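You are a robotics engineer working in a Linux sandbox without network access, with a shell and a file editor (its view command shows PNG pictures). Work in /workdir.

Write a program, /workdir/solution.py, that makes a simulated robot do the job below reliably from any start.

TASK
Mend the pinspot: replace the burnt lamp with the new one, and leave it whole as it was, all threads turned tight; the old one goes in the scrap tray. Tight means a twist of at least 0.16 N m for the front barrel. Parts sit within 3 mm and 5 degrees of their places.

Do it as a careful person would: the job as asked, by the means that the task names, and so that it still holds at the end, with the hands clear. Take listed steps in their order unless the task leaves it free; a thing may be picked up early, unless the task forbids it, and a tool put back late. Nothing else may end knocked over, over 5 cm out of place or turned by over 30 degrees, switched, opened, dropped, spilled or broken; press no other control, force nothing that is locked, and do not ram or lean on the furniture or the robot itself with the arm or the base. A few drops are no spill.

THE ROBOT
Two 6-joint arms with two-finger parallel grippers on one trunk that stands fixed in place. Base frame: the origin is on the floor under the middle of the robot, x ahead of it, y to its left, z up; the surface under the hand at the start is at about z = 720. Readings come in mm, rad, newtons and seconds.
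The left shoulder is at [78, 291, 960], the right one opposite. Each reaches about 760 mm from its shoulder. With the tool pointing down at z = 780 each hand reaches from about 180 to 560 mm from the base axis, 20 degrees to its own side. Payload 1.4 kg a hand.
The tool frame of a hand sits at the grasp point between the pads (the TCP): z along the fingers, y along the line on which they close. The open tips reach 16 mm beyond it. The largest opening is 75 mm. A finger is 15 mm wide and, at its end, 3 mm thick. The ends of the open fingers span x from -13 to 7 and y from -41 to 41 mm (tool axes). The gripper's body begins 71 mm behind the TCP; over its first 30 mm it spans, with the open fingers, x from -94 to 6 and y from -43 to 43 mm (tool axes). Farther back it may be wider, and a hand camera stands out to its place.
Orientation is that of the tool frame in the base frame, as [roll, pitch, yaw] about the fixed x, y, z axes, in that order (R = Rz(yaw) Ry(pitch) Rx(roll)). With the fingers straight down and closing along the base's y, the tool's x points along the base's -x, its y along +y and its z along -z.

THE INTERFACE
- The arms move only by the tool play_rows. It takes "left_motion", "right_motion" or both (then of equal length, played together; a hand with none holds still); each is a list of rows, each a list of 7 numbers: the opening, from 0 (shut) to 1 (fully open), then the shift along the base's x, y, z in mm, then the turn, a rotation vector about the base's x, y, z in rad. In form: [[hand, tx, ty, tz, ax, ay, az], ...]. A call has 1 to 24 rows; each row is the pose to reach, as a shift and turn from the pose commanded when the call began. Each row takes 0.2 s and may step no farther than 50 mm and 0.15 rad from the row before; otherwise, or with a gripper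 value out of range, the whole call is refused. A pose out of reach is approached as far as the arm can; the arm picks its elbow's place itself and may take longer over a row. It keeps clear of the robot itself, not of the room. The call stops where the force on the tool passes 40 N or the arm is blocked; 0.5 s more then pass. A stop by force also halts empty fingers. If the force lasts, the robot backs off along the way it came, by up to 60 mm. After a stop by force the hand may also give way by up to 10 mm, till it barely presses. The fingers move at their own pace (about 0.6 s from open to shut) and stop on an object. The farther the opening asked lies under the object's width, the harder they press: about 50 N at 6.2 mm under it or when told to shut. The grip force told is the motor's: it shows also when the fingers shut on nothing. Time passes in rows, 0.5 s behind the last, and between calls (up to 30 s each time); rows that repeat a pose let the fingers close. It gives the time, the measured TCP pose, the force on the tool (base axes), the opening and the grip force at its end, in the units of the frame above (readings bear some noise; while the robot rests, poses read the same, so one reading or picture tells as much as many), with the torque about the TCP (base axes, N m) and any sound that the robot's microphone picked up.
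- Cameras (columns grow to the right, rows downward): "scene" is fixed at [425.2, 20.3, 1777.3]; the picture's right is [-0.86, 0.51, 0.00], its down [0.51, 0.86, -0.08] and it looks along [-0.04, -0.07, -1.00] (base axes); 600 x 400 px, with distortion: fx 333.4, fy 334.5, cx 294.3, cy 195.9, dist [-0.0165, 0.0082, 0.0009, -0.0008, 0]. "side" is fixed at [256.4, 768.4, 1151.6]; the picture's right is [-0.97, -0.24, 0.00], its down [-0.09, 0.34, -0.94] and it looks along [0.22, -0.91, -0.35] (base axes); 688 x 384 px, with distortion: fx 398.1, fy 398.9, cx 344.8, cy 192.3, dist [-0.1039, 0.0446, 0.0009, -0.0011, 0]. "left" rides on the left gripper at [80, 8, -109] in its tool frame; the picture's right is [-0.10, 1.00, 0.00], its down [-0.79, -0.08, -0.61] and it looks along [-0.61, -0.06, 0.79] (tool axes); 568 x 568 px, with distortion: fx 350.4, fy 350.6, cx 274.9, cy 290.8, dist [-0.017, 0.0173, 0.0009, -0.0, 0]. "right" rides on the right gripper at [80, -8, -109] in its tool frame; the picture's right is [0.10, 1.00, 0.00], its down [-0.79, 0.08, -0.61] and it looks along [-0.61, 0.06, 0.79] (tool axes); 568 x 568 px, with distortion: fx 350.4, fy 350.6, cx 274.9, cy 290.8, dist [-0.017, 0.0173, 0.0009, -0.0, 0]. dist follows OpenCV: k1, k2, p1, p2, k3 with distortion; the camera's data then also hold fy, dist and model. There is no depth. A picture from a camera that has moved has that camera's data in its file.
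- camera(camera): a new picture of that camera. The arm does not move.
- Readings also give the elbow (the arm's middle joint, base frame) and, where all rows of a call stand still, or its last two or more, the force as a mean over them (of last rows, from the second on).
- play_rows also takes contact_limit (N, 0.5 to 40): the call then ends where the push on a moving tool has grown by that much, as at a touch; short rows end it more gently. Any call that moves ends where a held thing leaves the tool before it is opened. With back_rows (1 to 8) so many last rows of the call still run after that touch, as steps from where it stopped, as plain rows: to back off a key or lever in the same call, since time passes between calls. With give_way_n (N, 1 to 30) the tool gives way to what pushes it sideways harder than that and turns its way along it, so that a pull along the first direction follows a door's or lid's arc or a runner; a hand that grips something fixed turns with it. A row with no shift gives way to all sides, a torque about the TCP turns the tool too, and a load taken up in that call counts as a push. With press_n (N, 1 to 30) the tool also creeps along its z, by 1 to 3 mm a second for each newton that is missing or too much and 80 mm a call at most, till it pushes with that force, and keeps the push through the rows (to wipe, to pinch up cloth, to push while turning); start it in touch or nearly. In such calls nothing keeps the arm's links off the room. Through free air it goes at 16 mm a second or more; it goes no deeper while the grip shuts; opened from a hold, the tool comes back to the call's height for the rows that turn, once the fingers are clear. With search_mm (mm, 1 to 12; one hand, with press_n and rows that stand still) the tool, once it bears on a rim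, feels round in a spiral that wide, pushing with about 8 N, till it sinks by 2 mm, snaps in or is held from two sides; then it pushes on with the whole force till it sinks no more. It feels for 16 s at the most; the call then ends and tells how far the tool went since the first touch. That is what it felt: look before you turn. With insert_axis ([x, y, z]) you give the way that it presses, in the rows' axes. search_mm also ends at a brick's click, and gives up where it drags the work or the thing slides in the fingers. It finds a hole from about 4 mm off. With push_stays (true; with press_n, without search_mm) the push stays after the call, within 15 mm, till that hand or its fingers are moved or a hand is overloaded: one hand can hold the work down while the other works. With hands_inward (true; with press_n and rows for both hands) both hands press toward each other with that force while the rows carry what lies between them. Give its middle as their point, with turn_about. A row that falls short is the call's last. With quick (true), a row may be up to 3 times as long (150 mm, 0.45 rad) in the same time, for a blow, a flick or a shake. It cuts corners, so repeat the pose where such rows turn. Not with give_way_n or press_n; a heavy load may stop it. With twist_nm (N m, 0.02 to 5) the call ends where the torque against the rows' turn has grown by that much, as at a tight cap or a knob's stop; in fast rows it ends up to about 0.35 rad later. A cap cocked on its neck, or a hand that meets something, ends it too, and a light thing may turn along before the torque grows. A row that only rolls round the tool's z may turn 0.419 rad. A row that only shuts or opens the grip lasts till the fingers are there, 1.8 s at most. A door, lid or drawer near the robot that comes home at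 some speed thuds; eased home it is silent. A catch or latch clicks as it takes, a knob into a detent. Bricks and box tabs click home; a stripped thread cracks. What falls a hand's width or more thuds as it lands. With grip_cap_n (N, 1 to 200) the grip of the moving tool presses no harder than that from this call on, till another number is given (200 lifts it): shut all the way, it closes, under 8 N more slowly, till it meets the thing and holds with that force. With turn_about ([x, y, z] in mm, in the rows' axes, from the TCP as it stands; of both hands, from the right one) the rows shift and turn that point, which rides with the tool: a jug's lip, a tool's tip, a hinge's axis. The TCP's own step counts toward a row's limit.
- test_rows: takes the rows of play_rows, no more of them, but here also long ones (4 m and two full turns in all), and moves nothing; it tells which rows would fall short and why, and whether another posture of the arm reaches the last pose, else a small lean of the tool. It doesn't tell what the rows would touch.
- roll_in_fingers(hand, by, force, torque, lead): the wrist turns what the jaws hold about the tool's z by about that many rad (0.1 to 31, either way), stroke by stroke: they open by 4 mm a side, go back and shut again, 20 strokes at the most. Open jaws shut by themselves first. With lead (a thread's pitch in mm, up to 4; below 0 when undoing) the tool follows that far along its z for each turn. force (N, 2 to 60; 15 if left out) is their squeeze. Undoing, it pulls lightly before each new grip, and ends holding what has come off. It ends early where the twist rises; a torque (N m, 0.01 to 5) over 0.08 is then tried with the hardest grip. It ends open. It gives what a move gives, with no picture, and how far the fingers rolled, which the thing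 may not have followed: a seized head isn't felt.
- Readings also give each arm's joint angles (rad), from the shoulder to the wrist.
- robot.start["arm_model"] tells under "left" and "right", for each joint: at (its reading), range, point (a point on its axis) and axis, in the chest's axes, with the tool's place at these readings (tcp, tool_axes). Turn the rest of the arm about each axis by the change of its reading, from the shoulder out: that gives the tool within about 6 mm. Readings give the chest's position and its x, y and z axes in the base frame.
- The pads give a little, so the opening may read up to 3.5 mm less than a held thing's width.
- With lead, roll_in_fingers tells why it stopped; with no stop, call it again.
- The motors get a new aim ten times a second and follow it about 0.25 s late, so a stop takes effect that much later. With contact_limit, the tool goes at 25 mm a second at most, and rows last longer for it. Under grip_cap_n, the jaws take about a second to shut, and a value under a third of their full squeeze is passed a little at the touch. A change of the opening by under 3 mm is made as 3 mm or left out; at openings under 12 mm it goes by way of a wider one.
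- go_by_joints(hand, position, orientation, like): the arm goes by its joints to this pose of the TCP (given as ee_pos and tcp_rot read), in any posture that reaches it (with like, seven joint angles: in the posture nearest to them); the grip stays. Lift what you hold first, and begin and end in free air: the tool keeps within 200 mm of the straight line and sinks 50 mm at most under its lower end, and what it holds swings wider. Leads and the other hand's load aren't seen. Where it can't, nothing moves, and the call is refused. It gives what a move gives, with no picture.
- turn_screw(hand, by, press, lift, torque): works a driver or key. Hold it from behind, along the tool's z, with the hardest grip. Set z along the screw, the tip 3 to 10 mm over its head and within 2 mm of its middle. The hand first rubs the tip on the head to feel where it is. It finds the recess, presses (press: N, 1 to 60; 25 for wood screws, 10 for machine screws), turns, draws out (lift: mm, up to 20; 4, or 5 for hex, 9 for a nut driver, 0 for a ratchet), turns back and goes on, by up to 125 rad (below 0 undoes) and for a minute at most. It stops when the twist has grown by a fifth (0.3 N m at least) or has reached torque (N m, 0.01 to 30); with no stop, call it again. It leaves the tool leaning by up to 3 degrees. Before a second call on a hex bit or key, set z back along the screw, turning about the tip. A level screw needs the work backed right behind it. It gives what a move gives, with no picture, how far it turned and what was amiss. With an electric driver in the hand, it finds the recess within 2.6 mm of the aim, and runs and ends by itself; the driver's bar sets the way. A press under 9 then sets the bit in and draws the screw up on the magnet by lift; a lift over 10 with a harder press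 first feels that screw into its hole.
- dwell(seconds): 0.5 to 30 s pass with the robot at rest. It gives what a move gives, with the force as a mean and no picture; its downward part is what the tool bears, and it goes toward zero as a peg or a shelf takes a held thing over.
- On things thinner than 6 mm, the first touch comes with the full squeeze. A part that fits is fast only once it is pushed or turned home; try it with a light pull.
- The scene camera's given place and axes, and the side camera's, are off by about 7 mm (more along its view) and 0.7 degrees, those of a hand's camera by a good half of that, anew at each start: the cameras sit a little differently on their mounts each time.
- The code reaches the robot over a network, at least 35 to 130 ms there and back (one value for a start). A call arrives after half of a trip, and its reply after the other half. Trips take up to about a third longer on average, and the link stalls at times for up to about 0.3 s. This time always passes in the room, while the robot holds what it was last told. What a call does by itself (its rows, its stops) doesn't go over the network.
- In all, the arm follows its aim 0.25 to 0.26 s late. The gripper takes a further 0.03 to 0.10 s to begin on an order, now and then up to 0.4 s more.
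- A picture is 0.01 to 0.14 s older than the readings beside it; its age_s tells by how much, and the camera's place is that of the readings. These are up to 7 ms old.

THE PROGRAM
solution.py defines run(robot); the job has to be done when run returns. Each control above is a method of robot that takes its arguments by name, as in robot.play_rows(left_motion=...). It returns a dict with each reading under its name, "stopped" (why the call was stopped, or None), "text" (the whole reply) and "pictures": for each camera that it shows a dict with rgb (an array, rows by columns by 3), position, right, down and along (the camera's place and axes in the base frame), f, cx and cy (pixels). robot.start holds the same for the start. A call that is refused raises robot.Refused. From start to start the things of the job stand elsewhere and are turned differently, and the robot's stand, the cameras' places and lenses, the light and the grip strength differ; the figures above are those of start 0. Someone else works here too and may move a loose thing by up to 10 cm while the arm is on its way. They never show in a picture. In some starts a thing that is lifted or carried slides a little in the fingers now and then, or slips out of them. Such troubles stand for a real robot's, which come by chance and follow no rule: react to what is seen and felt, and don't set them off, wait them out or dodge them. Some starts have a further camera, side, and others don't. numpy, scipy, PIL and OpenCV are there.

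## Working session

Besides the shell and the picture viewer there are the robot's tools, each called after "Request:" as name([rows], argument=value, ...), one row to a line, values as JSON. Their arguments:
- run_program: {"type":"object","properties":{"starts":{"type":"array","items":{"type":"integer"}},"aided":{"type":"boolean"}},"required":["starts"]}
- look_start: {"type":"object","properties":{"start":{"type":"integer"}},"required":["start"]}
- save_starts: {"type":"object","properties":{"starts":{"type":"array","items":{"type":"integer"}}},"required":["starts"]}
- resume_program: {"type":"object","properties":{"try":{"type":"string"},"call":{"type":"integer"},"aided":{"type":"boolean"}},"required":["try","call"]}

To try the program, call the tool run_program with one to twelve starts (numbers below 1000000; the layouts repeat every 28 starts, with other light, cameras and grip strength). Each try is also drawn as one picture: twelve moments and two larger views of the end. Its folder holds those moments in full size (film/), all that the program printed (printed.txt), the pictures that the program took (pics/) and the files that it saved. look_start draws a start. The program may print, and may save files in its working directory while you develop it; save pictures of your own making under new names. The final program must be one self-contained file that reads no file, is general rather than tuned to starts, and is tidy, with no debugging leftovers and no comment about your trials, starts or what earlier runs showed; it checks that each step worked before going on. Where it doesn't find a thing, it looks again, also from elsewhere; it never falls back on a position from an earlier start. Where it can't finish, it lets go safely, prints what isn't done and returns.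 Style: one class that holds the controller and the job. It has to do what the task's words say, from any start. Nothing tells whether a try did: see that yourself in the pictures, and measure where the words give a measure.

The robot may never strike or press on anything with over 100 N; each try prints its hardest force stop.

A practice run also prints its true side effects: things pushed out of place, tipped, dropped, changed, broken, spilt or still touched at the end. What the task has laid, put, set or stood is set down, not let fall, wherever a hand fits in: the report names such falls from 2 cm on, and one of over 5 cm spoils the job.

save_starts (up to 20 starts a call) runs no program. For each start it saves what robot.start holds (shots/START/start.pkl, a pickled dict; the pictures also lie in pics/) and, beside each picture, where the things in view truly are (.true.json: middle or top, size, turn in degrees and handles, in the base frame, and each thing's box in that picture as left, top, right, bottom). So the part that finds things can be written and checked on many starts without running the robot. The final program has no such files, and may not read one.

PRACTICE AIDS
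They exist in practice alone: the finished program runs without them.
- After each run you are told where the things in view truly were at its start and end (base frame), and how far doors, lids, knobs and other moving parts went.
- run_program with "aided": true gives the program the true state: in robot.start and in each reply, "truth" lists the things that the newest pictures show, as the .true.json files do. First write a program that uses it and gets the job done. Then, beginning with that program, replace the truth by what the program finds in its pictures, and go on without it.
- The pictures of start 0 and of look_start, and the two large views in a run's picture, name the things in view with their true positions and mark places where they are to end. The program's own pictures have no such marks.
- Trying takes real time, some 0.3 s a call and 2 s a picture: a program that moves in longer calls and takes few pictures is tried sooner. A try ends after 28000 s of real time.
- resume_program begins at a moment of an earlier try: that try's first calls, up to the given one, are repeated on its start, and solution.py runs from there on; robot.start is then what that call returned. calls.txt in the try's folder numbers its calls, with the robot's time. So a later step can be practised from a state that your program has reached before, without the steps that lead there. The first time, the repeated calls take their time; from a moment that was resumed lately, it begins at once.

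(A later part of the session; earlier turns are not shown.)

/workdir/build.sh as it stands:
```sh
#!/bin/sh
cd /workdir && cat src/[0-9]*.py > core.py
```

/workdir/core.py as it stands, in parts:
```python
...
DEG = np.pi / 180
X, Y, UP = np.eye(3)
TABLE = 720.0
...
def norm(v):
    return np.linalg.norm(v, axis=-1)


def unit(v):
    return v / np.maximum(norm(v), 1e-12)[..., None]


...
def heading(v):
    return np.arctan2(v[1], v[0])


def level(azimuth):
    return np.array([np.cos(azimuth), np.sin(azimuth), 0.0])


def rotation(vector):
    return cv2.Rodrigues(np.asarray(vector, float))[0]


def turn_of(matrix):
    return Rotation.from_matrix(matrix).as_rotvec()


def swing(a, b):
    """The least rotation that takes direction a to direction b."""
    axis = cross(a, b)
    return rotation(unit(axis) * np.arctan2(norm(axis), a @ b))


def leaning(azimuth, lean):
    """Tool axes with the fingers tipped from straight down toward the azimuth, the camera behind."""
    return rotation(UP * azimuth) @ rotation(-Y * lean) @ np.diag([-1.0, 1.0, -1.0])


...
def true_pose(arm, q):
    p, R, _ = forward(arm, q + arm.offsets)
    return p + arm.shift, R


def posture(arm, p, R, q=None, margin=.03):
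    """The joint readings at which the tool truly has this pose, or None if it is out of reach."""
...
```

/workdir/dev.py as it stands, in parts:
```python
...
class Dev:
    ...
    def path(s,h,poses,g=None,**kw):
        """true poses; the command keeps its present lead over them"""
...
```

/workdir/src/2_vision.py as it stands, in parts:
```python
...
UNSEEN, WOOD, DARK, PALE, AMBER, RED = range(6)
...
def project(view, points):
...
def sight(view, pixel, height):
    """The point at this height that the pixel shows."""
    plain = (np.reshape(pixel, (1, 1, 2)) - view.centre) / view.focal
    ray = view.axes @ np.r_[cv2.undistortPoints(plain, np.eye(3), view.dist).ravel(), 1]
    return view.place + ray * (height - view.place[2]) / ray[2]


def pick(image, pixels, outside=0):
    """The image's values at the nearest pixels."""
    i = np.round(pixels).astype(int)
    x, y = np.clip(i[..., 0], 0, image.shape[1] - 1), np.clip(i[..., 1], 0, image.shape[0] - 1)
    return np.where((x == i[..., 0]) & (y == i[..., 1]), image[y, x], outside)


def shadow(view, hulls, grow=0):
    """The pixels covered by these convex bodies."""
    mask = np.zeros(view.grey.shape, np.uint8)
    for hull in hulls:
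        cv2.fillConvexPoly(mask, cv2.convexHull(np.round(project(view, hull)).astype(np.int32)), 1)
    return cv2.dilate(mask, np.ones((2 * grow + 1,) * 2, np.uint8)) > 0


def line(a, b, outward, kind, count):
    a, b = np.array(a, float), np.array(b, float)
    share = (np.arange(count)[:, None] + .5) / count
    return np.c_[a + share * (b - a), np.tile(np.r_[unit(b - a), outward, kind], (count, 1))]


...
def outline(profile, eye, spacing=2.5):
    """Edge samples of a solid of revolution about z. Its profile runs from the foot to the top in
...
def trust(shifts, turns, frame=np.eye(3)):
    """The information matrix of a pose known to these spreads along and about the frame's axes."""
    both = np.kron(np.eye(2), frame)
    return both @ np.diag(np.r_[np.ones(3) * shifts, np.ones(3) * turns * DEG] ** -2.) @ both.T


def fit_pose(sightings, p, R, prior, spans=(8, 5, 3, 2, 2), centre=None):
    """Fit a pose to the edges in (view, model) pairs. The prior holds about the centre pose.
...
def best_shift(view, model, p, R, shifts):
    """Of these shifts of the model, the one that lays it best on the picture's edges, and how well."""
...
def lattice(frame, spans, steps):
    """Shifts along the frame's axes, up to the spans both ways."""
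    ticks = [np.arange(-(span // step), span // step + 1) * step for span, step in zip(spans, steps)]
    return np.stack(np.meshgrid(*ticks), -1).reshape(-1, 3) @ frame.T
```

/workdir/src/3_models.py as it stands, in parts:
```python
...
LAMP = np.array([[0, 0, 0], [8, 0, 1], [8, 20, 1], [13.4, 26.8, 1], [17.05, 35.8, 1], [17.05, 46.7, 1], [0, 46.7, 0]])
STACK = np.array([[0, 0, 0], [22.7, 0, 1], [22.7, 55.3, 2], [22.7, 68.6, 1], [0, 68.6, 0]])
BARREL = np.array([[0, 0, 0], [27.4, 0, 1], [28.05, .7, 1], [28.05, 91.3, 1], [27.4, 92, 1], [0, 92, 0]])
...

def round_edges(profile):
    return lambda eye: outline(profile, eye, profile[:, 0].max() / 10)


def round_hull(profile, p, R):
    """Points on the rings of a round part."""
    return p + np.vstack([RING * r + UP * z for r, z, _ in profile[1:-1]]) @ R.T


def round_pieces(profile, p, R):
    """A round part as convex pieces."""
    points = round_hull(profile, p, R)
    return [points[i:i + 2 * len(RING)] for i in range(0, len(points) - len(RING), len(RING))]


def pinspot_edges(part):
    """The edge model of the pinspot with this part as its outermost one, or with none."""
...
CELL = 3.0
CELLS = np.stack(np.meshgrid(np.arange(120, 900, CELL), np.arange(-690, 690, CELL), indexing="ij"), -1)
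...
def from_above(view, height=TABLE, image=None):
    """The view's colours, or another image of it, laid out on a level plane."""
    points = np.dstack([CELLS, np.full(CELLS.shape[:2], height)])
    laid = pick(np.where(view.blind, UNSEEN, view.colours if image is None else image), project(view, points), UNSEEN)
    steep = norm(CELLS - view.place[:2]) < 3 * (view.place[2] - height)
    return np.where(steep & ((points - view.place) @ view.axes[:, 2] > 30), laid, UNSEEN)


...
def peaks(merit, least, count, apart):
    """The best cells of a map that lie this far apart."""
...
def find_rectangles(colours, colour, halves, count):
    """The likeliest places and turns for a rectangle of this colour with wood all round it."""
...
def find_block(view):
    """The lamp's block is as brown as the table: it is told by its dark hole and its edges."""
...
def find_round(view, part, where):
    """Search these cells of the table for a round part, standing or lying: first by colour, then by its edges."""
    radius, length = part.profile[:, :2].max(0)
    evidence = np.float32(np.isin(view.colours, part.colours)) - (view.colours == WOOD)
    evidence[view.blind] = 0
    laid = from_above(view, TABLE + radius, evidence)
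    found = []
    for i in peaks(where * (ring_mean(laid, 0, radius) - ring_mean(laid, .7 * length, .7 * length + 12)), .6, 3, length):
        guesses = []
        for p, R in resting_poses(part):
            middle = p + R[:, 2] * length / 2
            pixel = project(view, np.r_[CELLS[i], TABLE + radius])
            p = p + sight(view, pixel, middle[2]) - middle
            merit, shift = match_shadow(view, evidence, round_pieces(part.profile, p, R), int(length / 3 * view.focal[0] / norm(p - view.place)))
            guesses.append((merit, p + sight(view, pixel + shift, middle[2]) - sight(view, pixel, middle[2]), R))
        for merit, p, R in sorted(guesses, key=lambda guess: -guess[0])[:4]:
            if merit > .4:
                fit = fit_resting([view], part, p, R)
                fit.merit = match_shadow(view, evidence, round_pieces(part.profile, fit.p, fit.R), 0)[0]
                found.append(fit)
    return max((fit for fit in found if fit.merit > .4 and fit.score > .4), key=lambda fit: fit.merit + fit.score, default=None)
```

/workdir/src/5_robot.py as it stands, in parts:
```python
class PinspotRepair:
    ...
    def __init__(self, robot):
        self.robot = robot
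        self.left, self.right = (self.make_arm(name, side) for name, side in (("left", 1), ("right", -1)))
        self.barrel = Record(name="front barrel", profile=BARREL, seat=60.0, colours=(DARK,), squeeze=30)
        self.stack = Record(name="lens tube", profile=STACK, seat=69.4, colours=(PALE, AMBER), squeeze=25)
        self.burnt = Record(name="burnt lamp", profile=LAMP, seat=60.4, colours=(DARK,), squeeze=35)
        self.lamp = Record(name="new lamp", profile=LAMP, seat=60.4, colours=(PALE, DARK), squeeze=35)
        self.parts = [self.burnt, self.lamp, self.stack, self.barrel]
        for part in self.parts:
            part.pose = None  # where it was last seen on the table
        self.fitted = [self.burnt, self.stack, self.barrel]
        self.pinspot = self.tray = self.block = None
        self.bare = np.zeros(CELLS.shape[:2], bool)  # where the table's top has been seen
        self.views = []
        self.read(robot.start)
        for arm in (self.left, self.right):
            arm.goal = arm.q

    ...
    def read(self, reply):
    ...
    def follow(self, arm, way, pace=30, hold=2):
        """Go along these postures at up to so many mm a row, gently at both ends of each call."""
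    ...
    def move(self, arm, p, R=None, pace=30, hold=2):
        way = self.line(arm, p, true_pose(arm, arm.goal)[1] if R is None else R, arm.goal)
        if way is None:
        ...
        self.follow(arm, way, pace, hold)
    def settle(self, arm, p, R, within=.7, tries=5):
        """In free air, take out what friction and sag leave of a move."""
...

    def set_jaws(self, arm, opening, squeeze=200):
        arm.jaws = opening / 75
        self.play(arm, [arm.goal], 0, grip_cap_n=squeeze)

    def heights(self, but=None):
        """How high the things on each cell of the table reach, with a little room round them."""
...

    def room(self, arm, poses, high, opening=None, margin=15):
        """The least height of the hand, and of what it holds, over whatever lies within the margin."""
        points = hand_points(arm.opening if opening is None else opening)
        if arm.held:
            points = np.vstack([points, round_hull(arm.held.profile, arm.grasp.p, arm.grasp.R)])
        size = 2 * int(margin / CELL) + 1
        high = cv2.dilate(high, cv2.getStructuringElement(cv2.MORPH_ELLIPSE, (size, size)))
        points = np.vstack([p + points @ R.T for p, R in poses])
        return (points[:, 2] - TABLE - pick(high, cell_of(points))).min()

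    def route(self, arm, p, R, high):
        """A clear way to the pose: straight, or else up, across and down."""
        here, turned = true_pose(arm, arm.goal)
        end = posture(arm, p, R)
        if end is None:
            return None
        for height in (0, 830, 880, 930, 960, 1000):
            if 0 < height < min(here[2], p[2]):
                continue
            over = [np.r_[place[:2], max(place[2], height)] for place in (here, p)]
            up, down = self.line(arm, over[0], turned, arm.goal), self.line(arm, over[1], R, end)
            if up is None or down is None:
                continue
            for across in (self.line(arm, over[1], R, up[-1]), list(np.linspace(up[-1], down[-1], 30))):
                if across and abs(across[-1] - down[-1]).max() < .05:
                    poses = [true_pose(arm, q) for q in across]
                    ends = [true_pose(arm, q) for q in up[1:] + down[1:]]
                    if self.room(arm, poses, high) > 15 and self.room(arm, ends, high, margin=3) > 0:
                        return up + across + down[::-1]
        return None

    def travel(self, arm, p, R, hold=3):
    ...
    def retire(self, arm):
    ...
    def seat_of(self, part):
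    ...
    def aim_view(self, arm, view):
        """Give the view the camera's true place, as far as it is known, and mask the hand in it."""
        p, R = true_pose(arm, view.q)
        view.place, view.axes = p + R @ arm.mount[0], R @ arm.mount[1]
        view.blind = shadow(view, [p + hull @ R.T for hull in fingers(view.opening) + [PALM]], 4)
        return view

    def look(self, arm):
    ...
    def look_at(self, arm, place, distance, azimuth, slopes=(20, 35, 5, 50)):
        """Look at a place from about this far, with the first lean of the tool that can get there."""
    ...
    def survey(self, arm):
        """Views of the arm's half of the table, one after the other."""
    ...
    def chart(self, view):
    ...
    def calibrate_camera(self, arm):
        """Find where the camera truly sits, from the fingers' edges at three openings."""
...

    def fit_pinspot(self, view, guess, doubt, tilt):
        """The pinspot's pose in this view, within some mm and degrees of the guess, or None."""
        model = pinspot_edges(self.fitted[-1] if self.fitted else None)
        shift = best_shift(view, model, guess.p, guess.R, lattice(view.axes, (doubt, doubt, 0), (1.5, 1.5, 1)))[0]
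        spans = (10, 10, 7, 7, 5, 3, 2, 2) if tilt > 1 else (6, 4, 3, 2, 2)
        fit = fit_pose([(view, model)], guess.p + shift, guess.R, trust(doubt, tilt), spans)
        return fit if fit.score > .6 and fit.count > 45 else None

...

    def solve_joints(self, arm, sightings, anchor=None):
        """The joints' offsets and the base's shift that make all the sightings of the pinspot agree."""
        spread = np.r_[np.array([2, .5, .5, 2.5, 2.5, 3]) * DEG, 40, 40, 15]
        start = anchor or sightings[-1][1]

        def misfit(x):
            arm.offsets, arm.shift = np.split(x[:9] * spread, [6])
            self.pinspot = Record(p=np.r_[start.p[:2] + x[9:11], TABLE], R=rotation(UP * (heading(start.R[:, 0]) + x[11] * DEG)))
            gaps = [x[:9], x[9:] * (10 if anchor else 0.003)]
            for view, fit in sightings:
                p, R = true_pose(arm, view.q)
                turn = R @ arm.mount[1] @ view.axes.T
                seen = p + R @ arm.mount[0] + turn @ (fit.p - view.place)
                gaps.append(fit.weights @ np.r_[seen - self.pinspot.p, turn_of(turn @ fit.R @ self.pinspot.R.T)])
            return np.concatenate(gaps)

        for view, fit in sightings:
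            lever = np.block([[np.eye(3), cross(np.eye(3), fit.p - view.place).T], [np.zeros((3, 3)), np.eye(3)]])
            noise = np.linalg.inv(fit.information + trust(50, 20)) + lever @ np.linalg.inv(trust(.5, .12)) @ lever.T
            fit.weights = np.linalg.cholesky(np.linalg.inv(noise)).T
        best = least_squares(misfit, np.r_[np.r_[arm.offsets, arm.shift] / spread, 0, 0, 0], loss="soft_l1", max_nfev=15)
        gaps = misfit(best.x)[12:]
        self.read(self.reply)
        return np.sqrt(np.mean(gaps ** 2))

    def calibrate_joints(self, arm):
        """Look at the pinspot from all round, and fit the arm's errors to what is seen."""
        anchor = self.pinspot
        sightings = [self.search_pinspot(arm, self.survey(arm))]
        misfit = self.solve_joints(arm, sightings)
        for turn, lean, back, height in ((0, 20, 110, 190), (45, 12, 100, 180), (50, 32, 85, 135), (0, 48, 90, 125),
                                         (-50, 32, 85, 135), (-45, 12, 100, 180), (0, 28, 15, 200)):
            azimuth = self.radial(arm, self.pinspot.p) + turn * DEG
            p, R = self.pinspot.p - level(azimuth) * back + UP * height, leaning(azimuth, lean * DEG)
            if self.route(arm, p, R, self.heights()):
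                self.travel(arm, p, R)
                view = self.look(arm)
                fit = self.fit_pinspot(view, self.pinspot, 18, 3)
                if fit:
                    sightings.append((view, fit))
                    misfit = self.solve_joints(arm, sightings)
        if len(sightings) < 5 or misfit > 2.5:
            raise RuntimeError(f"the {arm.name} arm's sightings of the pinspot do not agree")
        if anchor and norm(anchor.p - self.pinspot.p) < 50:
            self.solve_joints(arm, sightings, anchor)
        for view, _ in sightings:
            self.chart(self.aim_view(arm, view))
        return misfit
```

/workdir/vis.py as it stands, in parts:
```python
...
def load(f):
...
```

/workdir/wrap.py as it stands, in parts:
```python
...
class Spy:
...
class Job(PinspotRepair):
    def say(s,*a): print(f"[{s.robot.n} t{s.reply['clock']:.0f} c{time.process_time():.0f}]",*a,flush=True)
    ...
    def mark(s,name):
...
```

View /workdir/v/a.png

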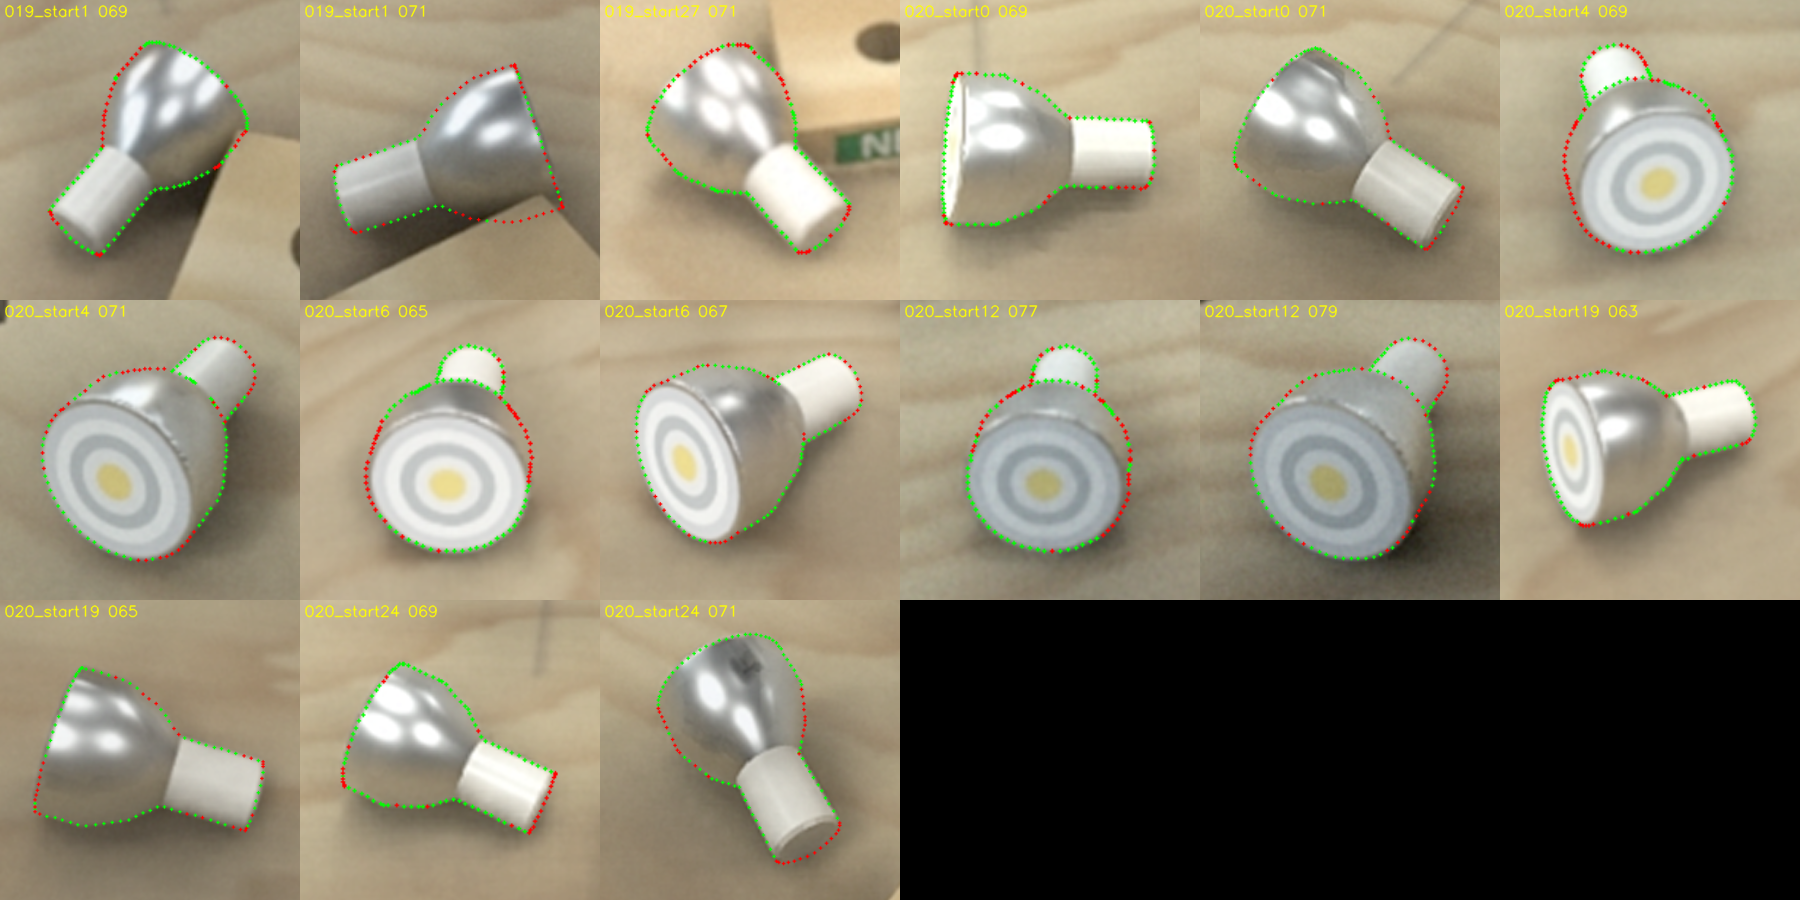

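```bash
cd /workdir; grep -n "heard" dev.py; python - <<'E'
import pickle
d=pickle.load(open('shots/0/start.pkl','rb')); print(d.keys()); print(d['text'][:1500])
E
for r in 013 014 015 016 017; do echo "== $r"; cut -c1-160 runs/${r}_start0/printed.txt | tail -32; done | head -120
```

```text
dict_keys(['stopped', 'text', 'clock', 'left_ee_pos', 'left_tcp_rot', 'left_force', 'left_ft_torque', 'left_opening', 'left_grip_force', 'left_joint angles', 'left_elbow', 'right_ee_pos', 'right_tcp_rot', 'right_force', 'right_ft_torque', 'right_opening', 'right_grip_force', 'right_joint angles', 'right_elbow', 'chest position', 'chest axes', 'pictures', 'arm_model'])
clock: 0.0
left_ee_pos: [288.5, 163.6, 990.6]
left_tcp_rot: [3.126, -0.016, 3.138]
left_force: [-0.5, -0.3, -0.8]
left_ft_torque: [0.02, -0.02, 0.02]
left_opening: 75.0
left_grip_force: 0.0
left_joint angles: [0.468, 0.143, 0.0, 1.632, 1.386, 1.578, 0.464]
left_elbow: [110.9, 273.9, 1221.0]
right_ee_pos: [307.9, -129.3, 989.2]
right_tcp_rot: [-3.14, 0.003, -3.138]
right_force: [-0.1, 0.1, -0.7]
right_ft_torque: [-0.02, 0.03, -0.01]
right_opening: 75.0
right_grip_force: 0.1
right_joint angles: [0.531, 0.253, 0.0, 1.503, 1.384, 1.573, 0.527]
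right_elbow: [134.1, -256.0, 1216.0]
chest position: [0.1, 0.3, 959.8]
chest axes: [[1.0, 0.0, 0.0], [0.0, 1.0, 0.0], [0.0, 0.0, 1.0]]
== 013
{'name': 'front barrel', 'centre': [421.0, -5.0, 959.0], 'size': [56.0, 56.0, 92.0], 'yaw': -162.0, 'tilt': 9, 'foot_top_z': [907.0, 1010.0]}
== 014
2 140.5 [504.46 133.19 959.28] [-11.19   8.03 -12.19] [512.0, 128.0, 957.0] 10 -160.0
2 141.6 [506.76 132.4  959.94] [ 1.89 -2.37  0.87] [503.0, 130.0, 940.0] 9 -160.0
2 142.7 [506.66 132.4  959.84] [ 1.83 -2.27  0.79] [503.0, 130.0, 940.0] 9 -160.0
11 162.1 [322.84 267.42 950.26] [11.54 -9.02  9.87] [305.0, 270.0, 921.0] 18 -118.0
11 163.3 [317.97 268.4  946.34] [-1.83 -0.99 -0.23] [314.0, 269.0, 929.0] 17 -118.0
11 164.4 [318.17 268.4  946.44] [-2.4  -0.45 -0.06] [315.0, 269.0, 929.0] 16 -118.0
13 168.7 [464.11 192.64 973.27] [-7.39  0.03 -6.59] [465.0, 191.0, 963.0] 13 -108.0
13 169.8 [465.54 192.26 975.45] [ 1.04 -2.79  0.24] [459.0, 192.0, 957.0] 15 -108.0
13 170.9 [465.64 192.15 975.45] [ 1.18 -2.76  0.22] [459.0, 192.0, 957.0] 15 -108.0
19 187.8 [546.42 172.39 979.74] [ 1.32  0.58 -1.31] [549.0, 174.0, 962.0] 14 -35.0
19 189.0 [547.53 172.73 981.23] [ 3.75  1.16 -0.07] [549.0, 174.0, 961.0] 14 -35.0
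19 190.1 [547.53 172.72 980.99] [ 3.59  1.12 -0.26] [549.0, 174.0, 961.0] 14 -35.0
20 192.6 [412.57 200.92 947.08] [4.22 1.09 1.53] [408.0, 197.0, 926.0] 9 -30.0
20 193.7 [410.44 201.79 944.28] [ 2.49 -1.2  -0.9 ] [408.0, 197.0, 926.0] 9 -30.0
20 194.8 [410.54 201.79 944.48] [ 2.62 -1.12 -0.73] [408.0, 197.0, 926.0] 9 -30.0
{'name': 'front barrel', 'centre': [408.0, 197.0, 926.0], 'size': [56.0, 56.0, 92.0], 'yaw': -30.0, 'tilt': 9, 'foot_top_z': [875.0, 977.0]}
== 015
[22 36 36 54 54 54] [ 2.2 23.1 -5.3 -8.3 15.1  2.4] [-1.0, 1.1, -0.4]
[24 40 40 60 60 60] [  1.7  22.3  -2.6 -11.1  16.3  -0.4] [-0.4, 0.9, -1.3]
[22 36 36 54 54 54] [  0.3  14.8  -2.8 -21.6  11.   -6.8] [-0.9, 0.3, -1.6]
[19 32 32 48 48 48] [ -0.9  15.1  -7.2 -16.4   9.8  -3.8] [-0.1, -0.4, -1.5]
[17 28 28 42 42 42] [ -2.1  13.6 -13.2 -12.3   5.5  -9. ] [-0.5, 0.5, -2.3]
[14 24 24 36 36 36] [ -3.1  11.7 -13.8  -8.3   3.7  -7.7] [-0.6, -0.7, -2.3]
[12 20 20 30 30 30] [ -1.    9.8  -5.  -18.9  10.7  -6.8] [-0.6, 1.1, -1.4]
[10 16 16 24 24 24] [ -0.8   6.6  -5.3 -19.8   8.8  -5.1] [-0.4, -0.6, -2.3]
[ 7 12 12 18 18 18] [  0.8  12.2 -10.1 -12.5  10.4  -2.2] [1.2, -0.2, -1.4]
[ 5  8  8 12 12 12] [ -2.    8.9  -7.  -18.7   4.5  -7.4] [-1.0, 0.4, -1.8]
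[2 4 4 6 6 6] [ -3.3   9.6  -2.5 -19.4   3.6  -9.4] [0.7, -0.8, -1.8]
[0 0 0 0 0 0] [ -0.7   6.4  -5.2 -20.7   3.8  -7. ] [0.7, -0.9, -2.4]
[-2 -4 -4 -6 -6 -6] [ -3.5   5.3  -5.2 -18.7   2.5  -7.4] [-0.6, 0.3, -1.9]
[ -5  -8  -8 -12 -12 -12] [ -2.8   7.7 -10.2 -17.9   3.4  -7.6] [-0.4, -0.9, -2.0]
[ -7 -12 -12 -18 -18 -18] [ -1.5   6.7  -2.2 -24.7   6.7  -8. ] [-0.7, -0.3, -1.6]
[-10 -16 -16 -24 -24 -24] [ -2.1   4.2  -1.7 -20.8   6.4  -7.9] [-0.7, 0.2, -1.9]
[-12 -20 -20 -30 -30 -30] [  0.4   4.3  -2.  -23.2   9.2  -6. ] [-0.3, -0.7, -1.6]
[-14 -24 -24 -36 -36 -36] [  0.8   3.6  -1.8 -25.2   9.4  -5. ] [-0.6, 0.1, -2.8]
[-17 -28 -28 -42 -42 -42] [ -2.3   3.   -1.4 -27.5   3.3  -4.4] [1.1, -0.7, -1.7]
[-19 -32 -32 -48 -48 -48] [ -3.5   5.5   1.4 -28.8   5.7 -11.7] [1.0, -1.5, -1.0]
[-22 -36 -36 -54 -54 -54] [ -1.9   3.   -0.2 -31.7   6.3 -10.5] [-2.0, 0.9, -2.5]
[-24 -40 -40 -60 -60 -60] [ -1.7   3.8  -5.2 -21.5   8.7  -7.4] [1.8, -1.4, -1.2]
[-22 -36 -36 -54 -54 -54] [ -0.8   9.3  -1.  -20.2  10.2  -7.5] [0.8, -0.4, -2.0]
[-19 -32 -32 -48 -48 -48] [  4.   13.1  -0.9 -18.7  16.   -2.7] [0.8, -1.2, -1.6]
[-17 -28 -28 -42 -42 -42] [  3.1  16.5  -2.7 -19.9  18.4  -1.9] [-0.7, 0.0, -2.0]
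[-14 -24 -24 -36 -36 -36] [  2.   20.5  -4.  -16.7  11.7  -1.9] [0.9, 0.0, -0.5]
[-12 -20 -20 -30 -30 -30] [  3.   13.5   1.3 -23.8  16.3  -0.9] [-1.2, 0.0, -1.5]
[-10 -16 -16 -24 -24 -24] [  3.6  19.2  -3.6 -15.9  15.5   1.8] [1.0, 0.4, -1.4]
[ -7 -12 -12 -18 -18 -18] [  1.5  16.9  -3.9 -15.8  13.1  -5.3] [-0.7, 1.0, -1.2]
[ -5  -8  -8 -12 -12 -12] [ 0.9 19.4 -8.7 -8.3 12.4 -3.4] [0.1, 0.1, -0.3]
[-2 -4 -4 -6 -6 -6] [  1.3  17.9  -1.4 -18.   13.5  -4. ] [0.9, -0.8, -1.2]
[0 0 0 0 0 0] [  1.   14.9   0.9 -18.9  12.7  -6.5] [0.9, -0.3, -0.6]
== 016
     truth burnt lamp [404.0, 29.0, 822.0] [34.0, 34.0, 47.0] yaw -43.0 tilt 1
search   t217 p[404.37  29.63 818.41] F[ 4.8 -3.7 -3.8] T[ 0.31  0.37 -0.04] o33.4 g30.6 stopped in row 2 (left hand): it sank and bears again, or is held from 
     truth burnt lamp [405.0, 30.0, 804.0] [34.0, 34.0, 47.0] yaw -43.0 tilt 1
above    t225 p[406.75  30.41 834.81] F[-1.5  0.3  0.5] T[-0.01 -0.04  0.02] o33.4 g30.3  
     truth burnt lamp [406.0, 30.0, 821.0] [34.0, 34.0, 47.0] yaw -43.0 tilt 0
search   t232 p[404.8   29.76 817.95] F[ 0.9  0.6 -3. ] T[ 0.41  0.24 -0.04] o33.4 g29.9 stopped in row 2 (left hand): it sank and bears again, or is held from 
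     truth burnt lamp [405.0, 30.0, 804.0] [34.0, 34.0, 47.0] yaw -43.0 tilt 1
above    t240 p[404.6   27.21 836.56] F[-0.1 -1.3 -0.8] T[0.04 0.   0.01] o33.4 g30.1  
     truth burnt lamp [405.0, 28.0, 822.0] [34.0, 34.0, 47.0] yaw -44.0 tilt 0
search   t258 p[408.01  30.64 832.37] F[-6.5  1.8  8. ] T[-0.13 -0.17  0.03] o33.2 g29.2  the left tool went since the first touch: [-0.2, 2.9, 0.0]
     truth burnt lamp [409.0, 27.0, 820.0] [34.0, 34.0, 47.0] yaw -44.0 tilt 9
Traceback (most recent call last):
  File "solution.py", line 9, in run
    D.to(h,[405,30,870],step=6); D.to(h,[405+dx,30+dy,845],fix=1,step=6); D.to(h,[405+dx,30+dy,837],fix=3,step=3); D.st(h,'above'); D.cam(h); D.tr('burnt lamp')
                                 ~~~~^^^^^^^^^^^^^^^^^^^^^^^^^^^^^^^^^^^
  File "/workdir/dev.py", line 78, in to
    o=s.path(h,[(p0+(p-p0)*t,rotv(dr*t)@R0) for t in np.arange(1,n+1)/n],g,**kw)
  File "/workdir/dev.py", line 72, in path
    o=s.rows(h,[[s.g[h],*(p-p0),*logr(R@R0.T)] for p,R in R_[i:i+24]],**kw)
  File "/workdir/dev.py", line 30, in rows
    return s.note(s.r.play_rows(**{h+'_motion':[[float(x) for x in r] for r in rows]},**kw),'move')
                  ~~~~~~~~~~~~~^^^^^^^^^^^^^^^^^^^^^^^^^^^^^^^^^^^^^^^^^^^^^^^^^^^^^^^^^^^^
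Refused: row 1 steps farther than a row can; nothing moved
== 017
settle mode 0 rms per iteration [[0.96, 1.36, 3.48], [0.46, 0.47, 1.16], [0.5, 0.5, 1.5], [0.57, 0.51, 1.57]]
settle mode 1 rms per iteration [[0.99, 0.78, 1.53], [1.07, 1.02, 0.93], [1.26, 1.0, 1.95], [1.12, 0.56, 1.58]]
settle mode 2 rms per iteration [[0.64, 0.96, 1.61], [0.55, 1.04, 1.34], [1.11, 0.82, 1.53], [1.18, 1.06, 1.67]]
descent 0 1 mean [0.01 0.03 2.11] sd [0.77 0.69 1.4 ]
descent 0 4 mean [0.06 0.05 3.28] sd [0.58 0.51 1.12]
descent 0 12 mean [0.01 0.04 2.6 ] sd [0.84 0.54 1.07]
descent 3 12 mean [ 0.48 -0.1  -0.71] sd [0.55 0.75 1.57]
```

```bash
cd /workdir; python - <<'E'
s=open('src/5_robot.py').read()
a=s.index('        self.barrel = Record('); b=s.index('        self.parts = [')
s=s[:a]+'''        # seat: height of its foot on the pinspot; waist: where it is gripped; bite: how near the fingertips;
        # lying: its tilt when it lies on its side
        self.barrel = Record(name="front barrel", profile=BARREL, colours=(DARK,), seat=60.0, waist=60, bite=0, squeeze=28, lying=90)
        self.stack = Record(name="lens tube", profile=STACK, colours=(PALE, DARK, AMBER), seat=69.4, waist=31, bite=0, squeeze=22, lying=90)
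        self.burnt, self.lamp = (Record(name=name, profile=LAMP, colours=(PALE, DARK), seat=60.4, waist=41, bite=5, squeeze=35, lying=75.5)
                                 for name in ("burnt lamp", "new lamp"))
'''+s[b:]
s=s.replace('''                    ends = [true_pose(arm, q) for q in up[1:] + down[1:]]
''','''                    ends = [true_pose(arm, q) for q in down]
''')
s=s.replace('''    def set_jaws(''','''    def relax(self, arm):
        """In touch with something, take the command back to where the hand is."""
        self.follow(arm, [arm.goal, arm.q], 10, 1)

    def set_jaws(''')
s=s.replace('''        p, R = true_pose(arm, view.q)
        view.place, view.axes = p + R @ arm.mount[0], R @ arm.mount[1]
        view.blind''','''        view.tool = p, R = true_pose(arm, view.q)
        view.place, view.axes = p + R @ arm.mount[0], R @ arm.mount[1]
        view.blind''')
a=s.index('    def fit_pinspot('); b=s.index('    def solve_joints(')
s=s[:a]+'''    def fit_pinspot(self, view, guess, doubt, calibrated=True):
        """The pinspot's pose in this view, within some mm of the guess, or None."""
        model = pinspot_edges(self.fitted[-1] if self.fitted else None)
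        p, R = np.r_[guess.p[:2], TABLE], rotation(UP * heading(guess.R[:, 0]))
        frame = np.eye(3) if calibrated else view.axes
        p = p + best_shift(view, model, p, R, lattice(frame, (doubt, doubt, 0), (1.5, 1.5, 1)))[0]
        if calibrated:
            fit = fit_pose([(view, model)], p, R, trust([doubt, doubt, 1.5], [.5, .5, 4]), (8, 5, 3, 2, 2))
        else:
            fit = fit_pose([(view, model)], p, R, trust(doubt, 4), (10, 10, 7, 7, 5, 3, 2, 2))
        return fit if fit.score > .55 and fit.count > 60 else None

    def search_pinspot(self, view):
        fits = [self.fit_pinspot(view, Record(p=guess.p, R=guess.R @ rotation(UP * turn)), 15, False)
                for guess in find_rectangles(from_above(view, TABLE + 12), DARK, (60, 75), 2) for turn in (0, np.pi)]
        return max((fit for fit in fits if fit and fit.count > 80), key=lambda fit: fit.count, default=None)

'''+s[b:]
s=s.replace('''        gaps = misfit(best.x)[12:]
        self.read(self.reply)
        return np.sqrt(np.mean(gaps ** 2))
''','''        gaps = misfit(best.x)[12:].reshape(-1, 6)
        self.read(self.reply)
        return np.sqrt(np.mean(gaps ** 2, 1))
''')
a=s.index('    def calibrate_joints(')
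s=s[:a]+'''    def find_pinspot(self, arm):
        for view in self.survey(arm):
            fit = self.search_pinspot(view)
            if fit:
                return Record(p=sight(view, project(view, fit.p), TABLE), R=rotation(UP * heading(fit.R[:, 0])))
        raise RuntimeError("the pinspot is nowhere in sight")

    def calibrate_joints(self, arm):
        """Look at the pinspot from all round, and fit the arm's errors to what is seen."""
        anchor, sightings = self.pinspot, []
        self.pinspot = anchor or self.find_pinspot(arm)
        stations = ((0, 20, 110, 190), (45, 12, 100, 180), (50, 32, 85, 135), (0, 48, 90, 125), (-50, 32, 85, 135),
                    (-45, 12, 100, 180), (0, 28, 15, 200), (25, 35, 110, 160), (-25, 35, 110, 160))
        for turn, lean, back, height in stations * 2:
            azimuth = self.radial(arm, self.pinspot.p) + turn * DEG
            p, R = self.pinspot.p - level(azimuth) * back + UP * height, leaning(azimuth, lean * DEG)
            if not self.route(arm, p, R, self.heights()):
                continue
            self.travel(arm, p, R)
            view = self.look(arm)
            fit = self.fit_pinspot(view, self.pinspot, 24, False) or self.search_pinspot(view)
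            if fit:
                sightings.append((view, fit))
                while (misfits := self.solve_joints(arm, sightings)).max() > 5 and len(sightings) > 1:
                    sightings.pop(0)  # the pinspot was moved, or mistaken
            if len(sightings) == 7:
                break
        if len(sightings) < 5:
            self.pinspot = None
            raise RuntimeError(f"the {arm.name} arm's sightings of the pinspot do not agree")
        if anchor and norm(anchor.p - self.pinspot.p) < 40:
            self.solve_joints(arm, sightings, anchor)
        for view, _ in sightings:
            self.chart(self.aim_view(arm, view))
        return misfits
'''
open('src/5_robot.py','w').write(s)
s=open('src/3_models.py').read()
s=s.replace('.7 * length + 12)), .6, 3, length)','.7 * length + 12)), .4, 3, length)')
s=s.replace('''def round_edges(profile):
    return lambda eye: outline(profile, eye, profile[:, 0].max() / 10)
''','''def round_edges(profile, sunk=0):
    """The edge model of a round part, less a length at its foot that is out of sight."""
    def model(eye):
        rows = outline(profile, eye, profile[:, 0].max() / 10)
        return rows[rows[:, 2] >= sunk]
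    return model
''')
open('src/3_models.py','w').write(s)
s=open('src/2_vision.py').read()
s=s.replace('''def line(a, b, outward''','''def masked(view, hulls):
    """The view with these convex bodies blanked out as well."""
    return Record(**{**vars(view), "blind": view.blind | shadow(view, hulls, 4)})


def line(a, b, outward''')
open('src/2_vision.py','w').write(s)
E
cat > src/6_job.py <<'E'

    # ------------------------------------------------------------ keeping track of things

    def held_pose(self, arm, tool=None):
        p, R = tool or (arm.p, arm.R)
        return p + R @ arm.grasp.p, R @ arm.grasp.R

    def past_load(self, arm, view):
        """The view, less what the held part hides."""
        return masked(view, round_pieces(arm.held.profile, *self.held_pose(arm, view.tool))) if arm.held else view

    def sight_pinspot(self, arm, view):
        view = self.past_load(arm, view)
        fit = self.fit_pinspot(view, self.pinspot, 6) or self.search_pinspot(view)
        if not fit:
            raise RuntimeError("the pinspot is not where it was")
        self.pinspot = fit

    def sight_seated(self, view, part):
        """The pose of a part that sits on the pinspot, or None if it is not seen there."""
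        p, R = self.seat_of(part)
        model = round_edges(part.profile, 17 if part.profile is LAMP else 3)
        fit = fit_pose([(view, model)], p, R, trust([1, 1, 3], [1.5, 1.5, 1], R), (8, 5, 3, 2, 2))
        fit.rise = (fit.p - p) @ R[:, 2]
        return fit

    def sight_grasp(self, arm, view):
        """See how the part truly sits in the fingers: it may slide between the pads and swing about them."""
        p, R = view.tool
        model, (foot, axes) = round_edges(arm.held.profile), self.held_pose(arm, view.tool)
        prior, fits = trust([8, .7, 8], [.8, 8, .8], R), []
        for swung in (0, 8, -8, 16, -16, 26, -26):
            turn = rotation(R[:, 1] * swung * DEG)
            start = p + turn @ (foot - p)
            if fits:
                start = start + best_shift(view, model, start, turn @ axes, lattice(R, (14, 0, 14), (1, 1, 1)))[0]
            fits.append(fit_pose([(view, model)], start, turn @ axes, prior))
            if fits[0].score > .6:
                break
        fit = max(fits, key=lambda fit: fit.score)
        if fit.score < .35:
            raise RuntimeError(f"the {arm.held.name} is not seen in the fingers")
        arm.grasp = Record(p=(fit.p - p) @ R, R=R.T @ fit.R)
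        return fit

    def sight_loose(self, view, part, near=None):
        """Find a part on the table, anywhere in the view or near a place."""
        where = cv2.dilate(self.bare.astype(np.uint8), np.ones((15, 15))) * (self.heights(part) < 10)
        if near is not None:
            where = where * (norm(CELLS - near[:2]) < 130)
        return find_round(view, part, where)

    def sight_tray(self, view):
        for guess in find_rectangles(from_above(view, TABLE + 18), RED, (75, 55), 1):
            corners = guess.p + lattice(guess.R, (70, 50, 0), (70, 50, 1)) + UP * 18
            if guess.score > .6 and pick(~view.blind, project(view, corners), False).sum() > 6:
                self.tray = guess
                return True
        return False

    def search(self, arm, part):
        """Look all over the table for a part, and make sure of it from near by."""
        for view in self.survey(arm):
            self.chart(view)
            guess = self.sight_loose(view, part)
            for turn in (0, .7) if guess else ():
                view = self.look_at(arm, guess.p, 240, self.radial(arm, guess.p) + turn * arm.side, (5, 20, 35))
                fit = view and self.sight_loose(view, part, guess.p)
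                if fit:
                    self.chart(view)
                    self.block = find_block(view) or self.block
                    part.pose = fit
                    return
        raise RuntimeError(f"the {part.name} is nowhere in sight")

    # ------------------------------------------------------------ taking and laying

    def grips(self, arm, part, p, R):
        """Ways to take a part, best first, as azimuth, lean, height on the part and opening."""
        radial, width = self.radial(arm, p), 2 * part.profile[:, 0].max()
        if R[2, 2] > .9:
            leans = (25, 32, 40) if part.profile is not LAMP else (45, 35, 55)
            return [(radial + turn * DEG, lean * DEG, part.waist, min(width + 24, 75))
                    for lean in leans for turn in (0, 20, -20, 40, -40, 60, -60)]
        return [(heading(R[:, 2]), lean * DEG, part.waist, width + room) for room in (18, 11) for lean in (-28, -22, -16)]

    def rough_grips(self, part, R):
        """Ways to take a lying lamp only to lay it elsewhere."""
        return [(heading(R[:, 2]) + turn, lean * DEG, height, 2 * radius + room)
                for room in (18, 11) for height, radius in ((41, 17), (10, 8)) for lean in (0, 15, -15, 30) for turn in (0, np.pi)]

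    def plan_grip(self, arm, part, p, R, grips):
        """The first of the grips that is within reach and leaves the hand room."""
        high = self.heights(part)
        for azimuth, lean, height, opening in grips:
            axes, waist = leaning(azimuth, lean), p + R[:, 2] * height
            place = waist - axes @ [-2, 0, part.bite]
            place = place + UP * max(0, 3 - self.room(arm, [(place, axes)], 0 * high, opening))
            poses = [(place - axes[:, 2] * back, axes) for back in (0, 15, 30, 60)]
            if all(posture(arm, *pose, margin=.06) is not None for pose in (poses[0], poses[-1], (place + UP * 30, axes))) \
                    and self.room(arm, poses, high, opening, 3) > 1:
                return Record(p=place, R=axes, before=poses[-1][0], opening=opening,
                              width=2 * np.interp(height, part.profile[1:-1, 1], part.profile[1:-1, 0]))
        return None

    def close_on(self, arm, part, width, squeeze=None):
        self.set_jaws(arm, 0, squeeze or part.squeeze)
        if not -4.5 < arm.opening - width < 2.5:
            raise RuntimeError(f"the fingers did not close on the {part.name}")

    def take(self, arm, part):
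        """Go to a part on the pinspot or on the table, look at it once more, and grip it."""
        seen = False
        for _ in range(4):
            p, R = self.seat_of(part) if part in self.fitted else (part.pose.p, part.pose.R)
            grip = self.plan_grip(arm, part, p, R, self.grips(arm, part, p, R))
            fit_to_use = bool(grip)
            if not grip and part.profile is LAMP and R[2, 2] < .9:
                grip = self.plan_grip(arm, part, p, R, self.rough_grips(part, R))
            if not grip:
                raise RuntimeError(f"the {arm.name} hand finds no way to grip the {part.name}")
            if seen and norm(grip.before - arm.p) < 25 and norm(turn_of(grip.R @ arm.R.T)) < .25:
                break
            arm.jaws = 1.0
            self.travel(arm, grip.before, grip.R)
            view, seen = self.look(arm), True
            if part in self.fitted:
                self.sight_pinspot(arm, view)
            else:
                self.block = find_block(view) or self.block
                part.pose = self.sight_loose(view, part, p)
                if not part.pose:
                    raise RuntimeError(f"the {part.name} is not where it was")
        else:
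            raise RuntimeError(f"the {part.name} does not keep its place")
        arm.goal, arm.jaws = arm.q, grip.opening / 75
        self.move(arm, grip.p - grip.R[:, 2] * 35, grip.R, 12)
        self.settle(arm, grip.p - grip.R[:, 2] * 35, grip.R, 1.5)
        self.move(arm, grip.p, grip.R, 8)
        self.settle(arm, grip.p, grip.R, 1, 2)
        self.close_on(arm, part, grip.width)
        axes = arm.R.T @ R
        axes = swing(axes[:, 2], unit(axes[:, 2] * [1, 0, 1])) @ axes
        arm.held, arm.grasp = part, Record(p=(p - arm.p) @ arm.R * [1, 0, 1], R=axes)
        return fit_to_use

    def holding(self, arm, p, azimuth, tilt=0, up=UP):
        """The tool's pose that has the held part's foot at p and its top tilted toward the azimuth."""
        axis = arm.grasp.R[:, 2]
        R = leaning(azimuth, np.arctan2(-axis[0], -axis[2]) - tilt)
        R = swing(R @ axis, up * np.cos(tilt) + level(azimuth) * np.sin(tilt)) @ R
        return p - R @ arm.grasp.p, R

    def let_go(self, arm):
        """Open the fingers and draw them back."""
        self.relax(arm)
        self.set_jaws(arm, min(arm.opening + 18, 75))
        arm.held, arm.goal = None, arm.q
        self.move(arm, arm.p - arm.R[:, 2] * 30 + UP * 25, pace=12)

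    def free_spots(self, arm):
        """Places on the arm's side of the pinspot with bare table round them, best first."""
        free = self.bare & (self.heights() == 0)
        room = cv2.distanceTransform(free.astype(np.uint8), cv2.DIST_L2, 5) * CELL
        aside, ahead = (CELLS[..., 1] - self.pinspot.p[1]) * arm.side, norm(CELLS - arm.base[:2])
        merit = np.minimum(room, 85) - .1 * norm(CELLS - self.pinspot.p[:2]) - .15 * abs(ahead - 400) + .3 * np.minimum(aside - 60, 0)
        return [np.r_[CELLS[i], TABLE] for i in peaks(np.where(room > 42, merit, -999), -999, 12, 40)]

    def set_down(self, arm, places):
        """Set the held part down at the first of these places, azimuths and tilts that the hand can get to."""
        part, high = arm.held, self.heights(arm.held)

        def pose(place, azimuth, tilt, height):
            R = rotation(UP * azimuth) @ rotation(Y * tilt)
            middle = R[:, 2] * part.profile[-1, 1] / 2
            foot = place + np.r_[-middle[:2], height - round_hull(part.profile, 0, R)[:, 2].min()]
            return self.holding(arm, foot, azimuth, tilt)

        arm.goal = arm.q
        for target in places:
            p, R = pose(*target, 0)
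            if posture(arm, p, R, margin=.08) is not None and self.room(arm, [(p, R)], high, arm.opening + 18, 9, False) > 2 \
                    and self.route(arm, *pose(*target, 40), high):
                break
        else:
            raise RuntimeError(f"there is no place to set the {part.name} down")
        self.travel(arm, *pose(*target, 40))
        self.check_hold(arm)
        self.sight_grasp(arm, self.look(arm))
        self.move(arm, *pose(*target, 8), 10)
        arm.goal = arm.q
        self.move(arm, *pose(*target, -6), 4)
        part.pose = Record(**dict(zip("pR", self.held_pose(arm))))
        self.let_go(arm)

    def check_hold(self, arm):
        if arm.opening < 10:
            raise RuntimeError(f"the {arm.held.name} slipped out of the fingers")

    def park(self, arm):
        """Stand the held part on the table."""
        part = arm.held
        self.set_down(arm, [(spot, self.radial(arm, spot) + turn * DEG, 0) for spot in self.free_spots(arm) for turn in (0, 25, -25, 50, -50)])
        part.pose = self.sight_loose(self.look(arm), part, part.pose.p)

    # ------------------------------------------------------------ work on the pinspot

    def foot_height(self, arm):
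        return (self.held_pose(arm)[0] - self.pinspot.p) @ self.pinspot.R[:, 2]

    def on_axis(self, arm, height, azimuth, aside=0):
        up = self.pinspot.R[:, 2]
        return self.holding(arm, self.pinspot.p + aside + up * height, azimuth, 0, up)

    def azimuths(self, arm, heights):
        """The run of azimuths, about the arm's own, over which it can hold the part at these heights on the pinspot."""
        radial, high, run = self.radial(arm, self.pinspot.p), self.heights(), []
        for azimuth in radial + np.arange(-65, 66, 5) * DEG:
            poses = [self.on_axis(arm, height, azimuth) for height in heights]
            if all(posture(arm, *pose, margin=.1) is not None for pose in poses):
                run.append(azimuth)
            elif run and azimuth > radial:
                break
            else:
                run = []
        if not run:
            raise RuntimeError(f"the {arm.name} arm does not reach the pinspot")
        return run

    def sweep(self, arm, start, end, height, rise=0, hold=2):
        """Swing the hand round the pinspot's axis."""
        way = [arm.goal]
        for share in np.linspace(0, 1, 2 + int(abs(end - start) / .1)):
            way.append(posture(arm, *self.on_axis(arm, height + share * rise, start + share * (end - start)), way[-1], -.05))
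        if any(q is None for q in way):
            raise RuntimeError(f"the {arm.name} arm does not reach round the pinspot")
        self.follow(arm, way, 30, hold)
E
python - <<'E'
s=open('/workdir/src/5_robot.py').read()
s=s.replace('def room(self, arm, poses, high, opening=None, margin=15):','def room(self, arm, poses, high, opening=None, margin=15, loaded=True):')
s=s.replace('''        if arm.held:
            points = np.vstack''','''        if arm.held and loaded:
            points = np.vstack''')
open('/workdir/src/5_robot.py','w').write(s)
E
./build.sh
cat > solution.py <<'E'
import sys; sys.path.insert(0,'/workdir')
from wrap import *
def run(robot):
    J=Job(Spy(robot))
    for arm in(J.left,J.right): J.retire(arm)
    for arm in(J.left,J.right):
        f=J.calibrate_camera(arm); J.say(arm.name,'mount',arm.mount[0],round(f.score,2))
        m=J.calibrate_joints(arm); J.say('joints',arm.offsets/DEG,arm.shift,m,J.pinspot.p,round(heading(J.pinspot.R[:,0])/DEG,1))
        for i,v in zip(range(4),J.survey(arm)):
            J.chart(v); J.sight_tray(v); J.block=find_block(v) or J.block
        if arm is J.left:
            J.search(arm,J.lamp); J.say('lamp',J.lamp.pose.p,J.lamp.pose.R[:,2]); J.retire(arm)
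    J.say('tray',J.tray,'block',J.block and J.block.p)
    J.mark('cal')
E
```

```text
(no output)
```

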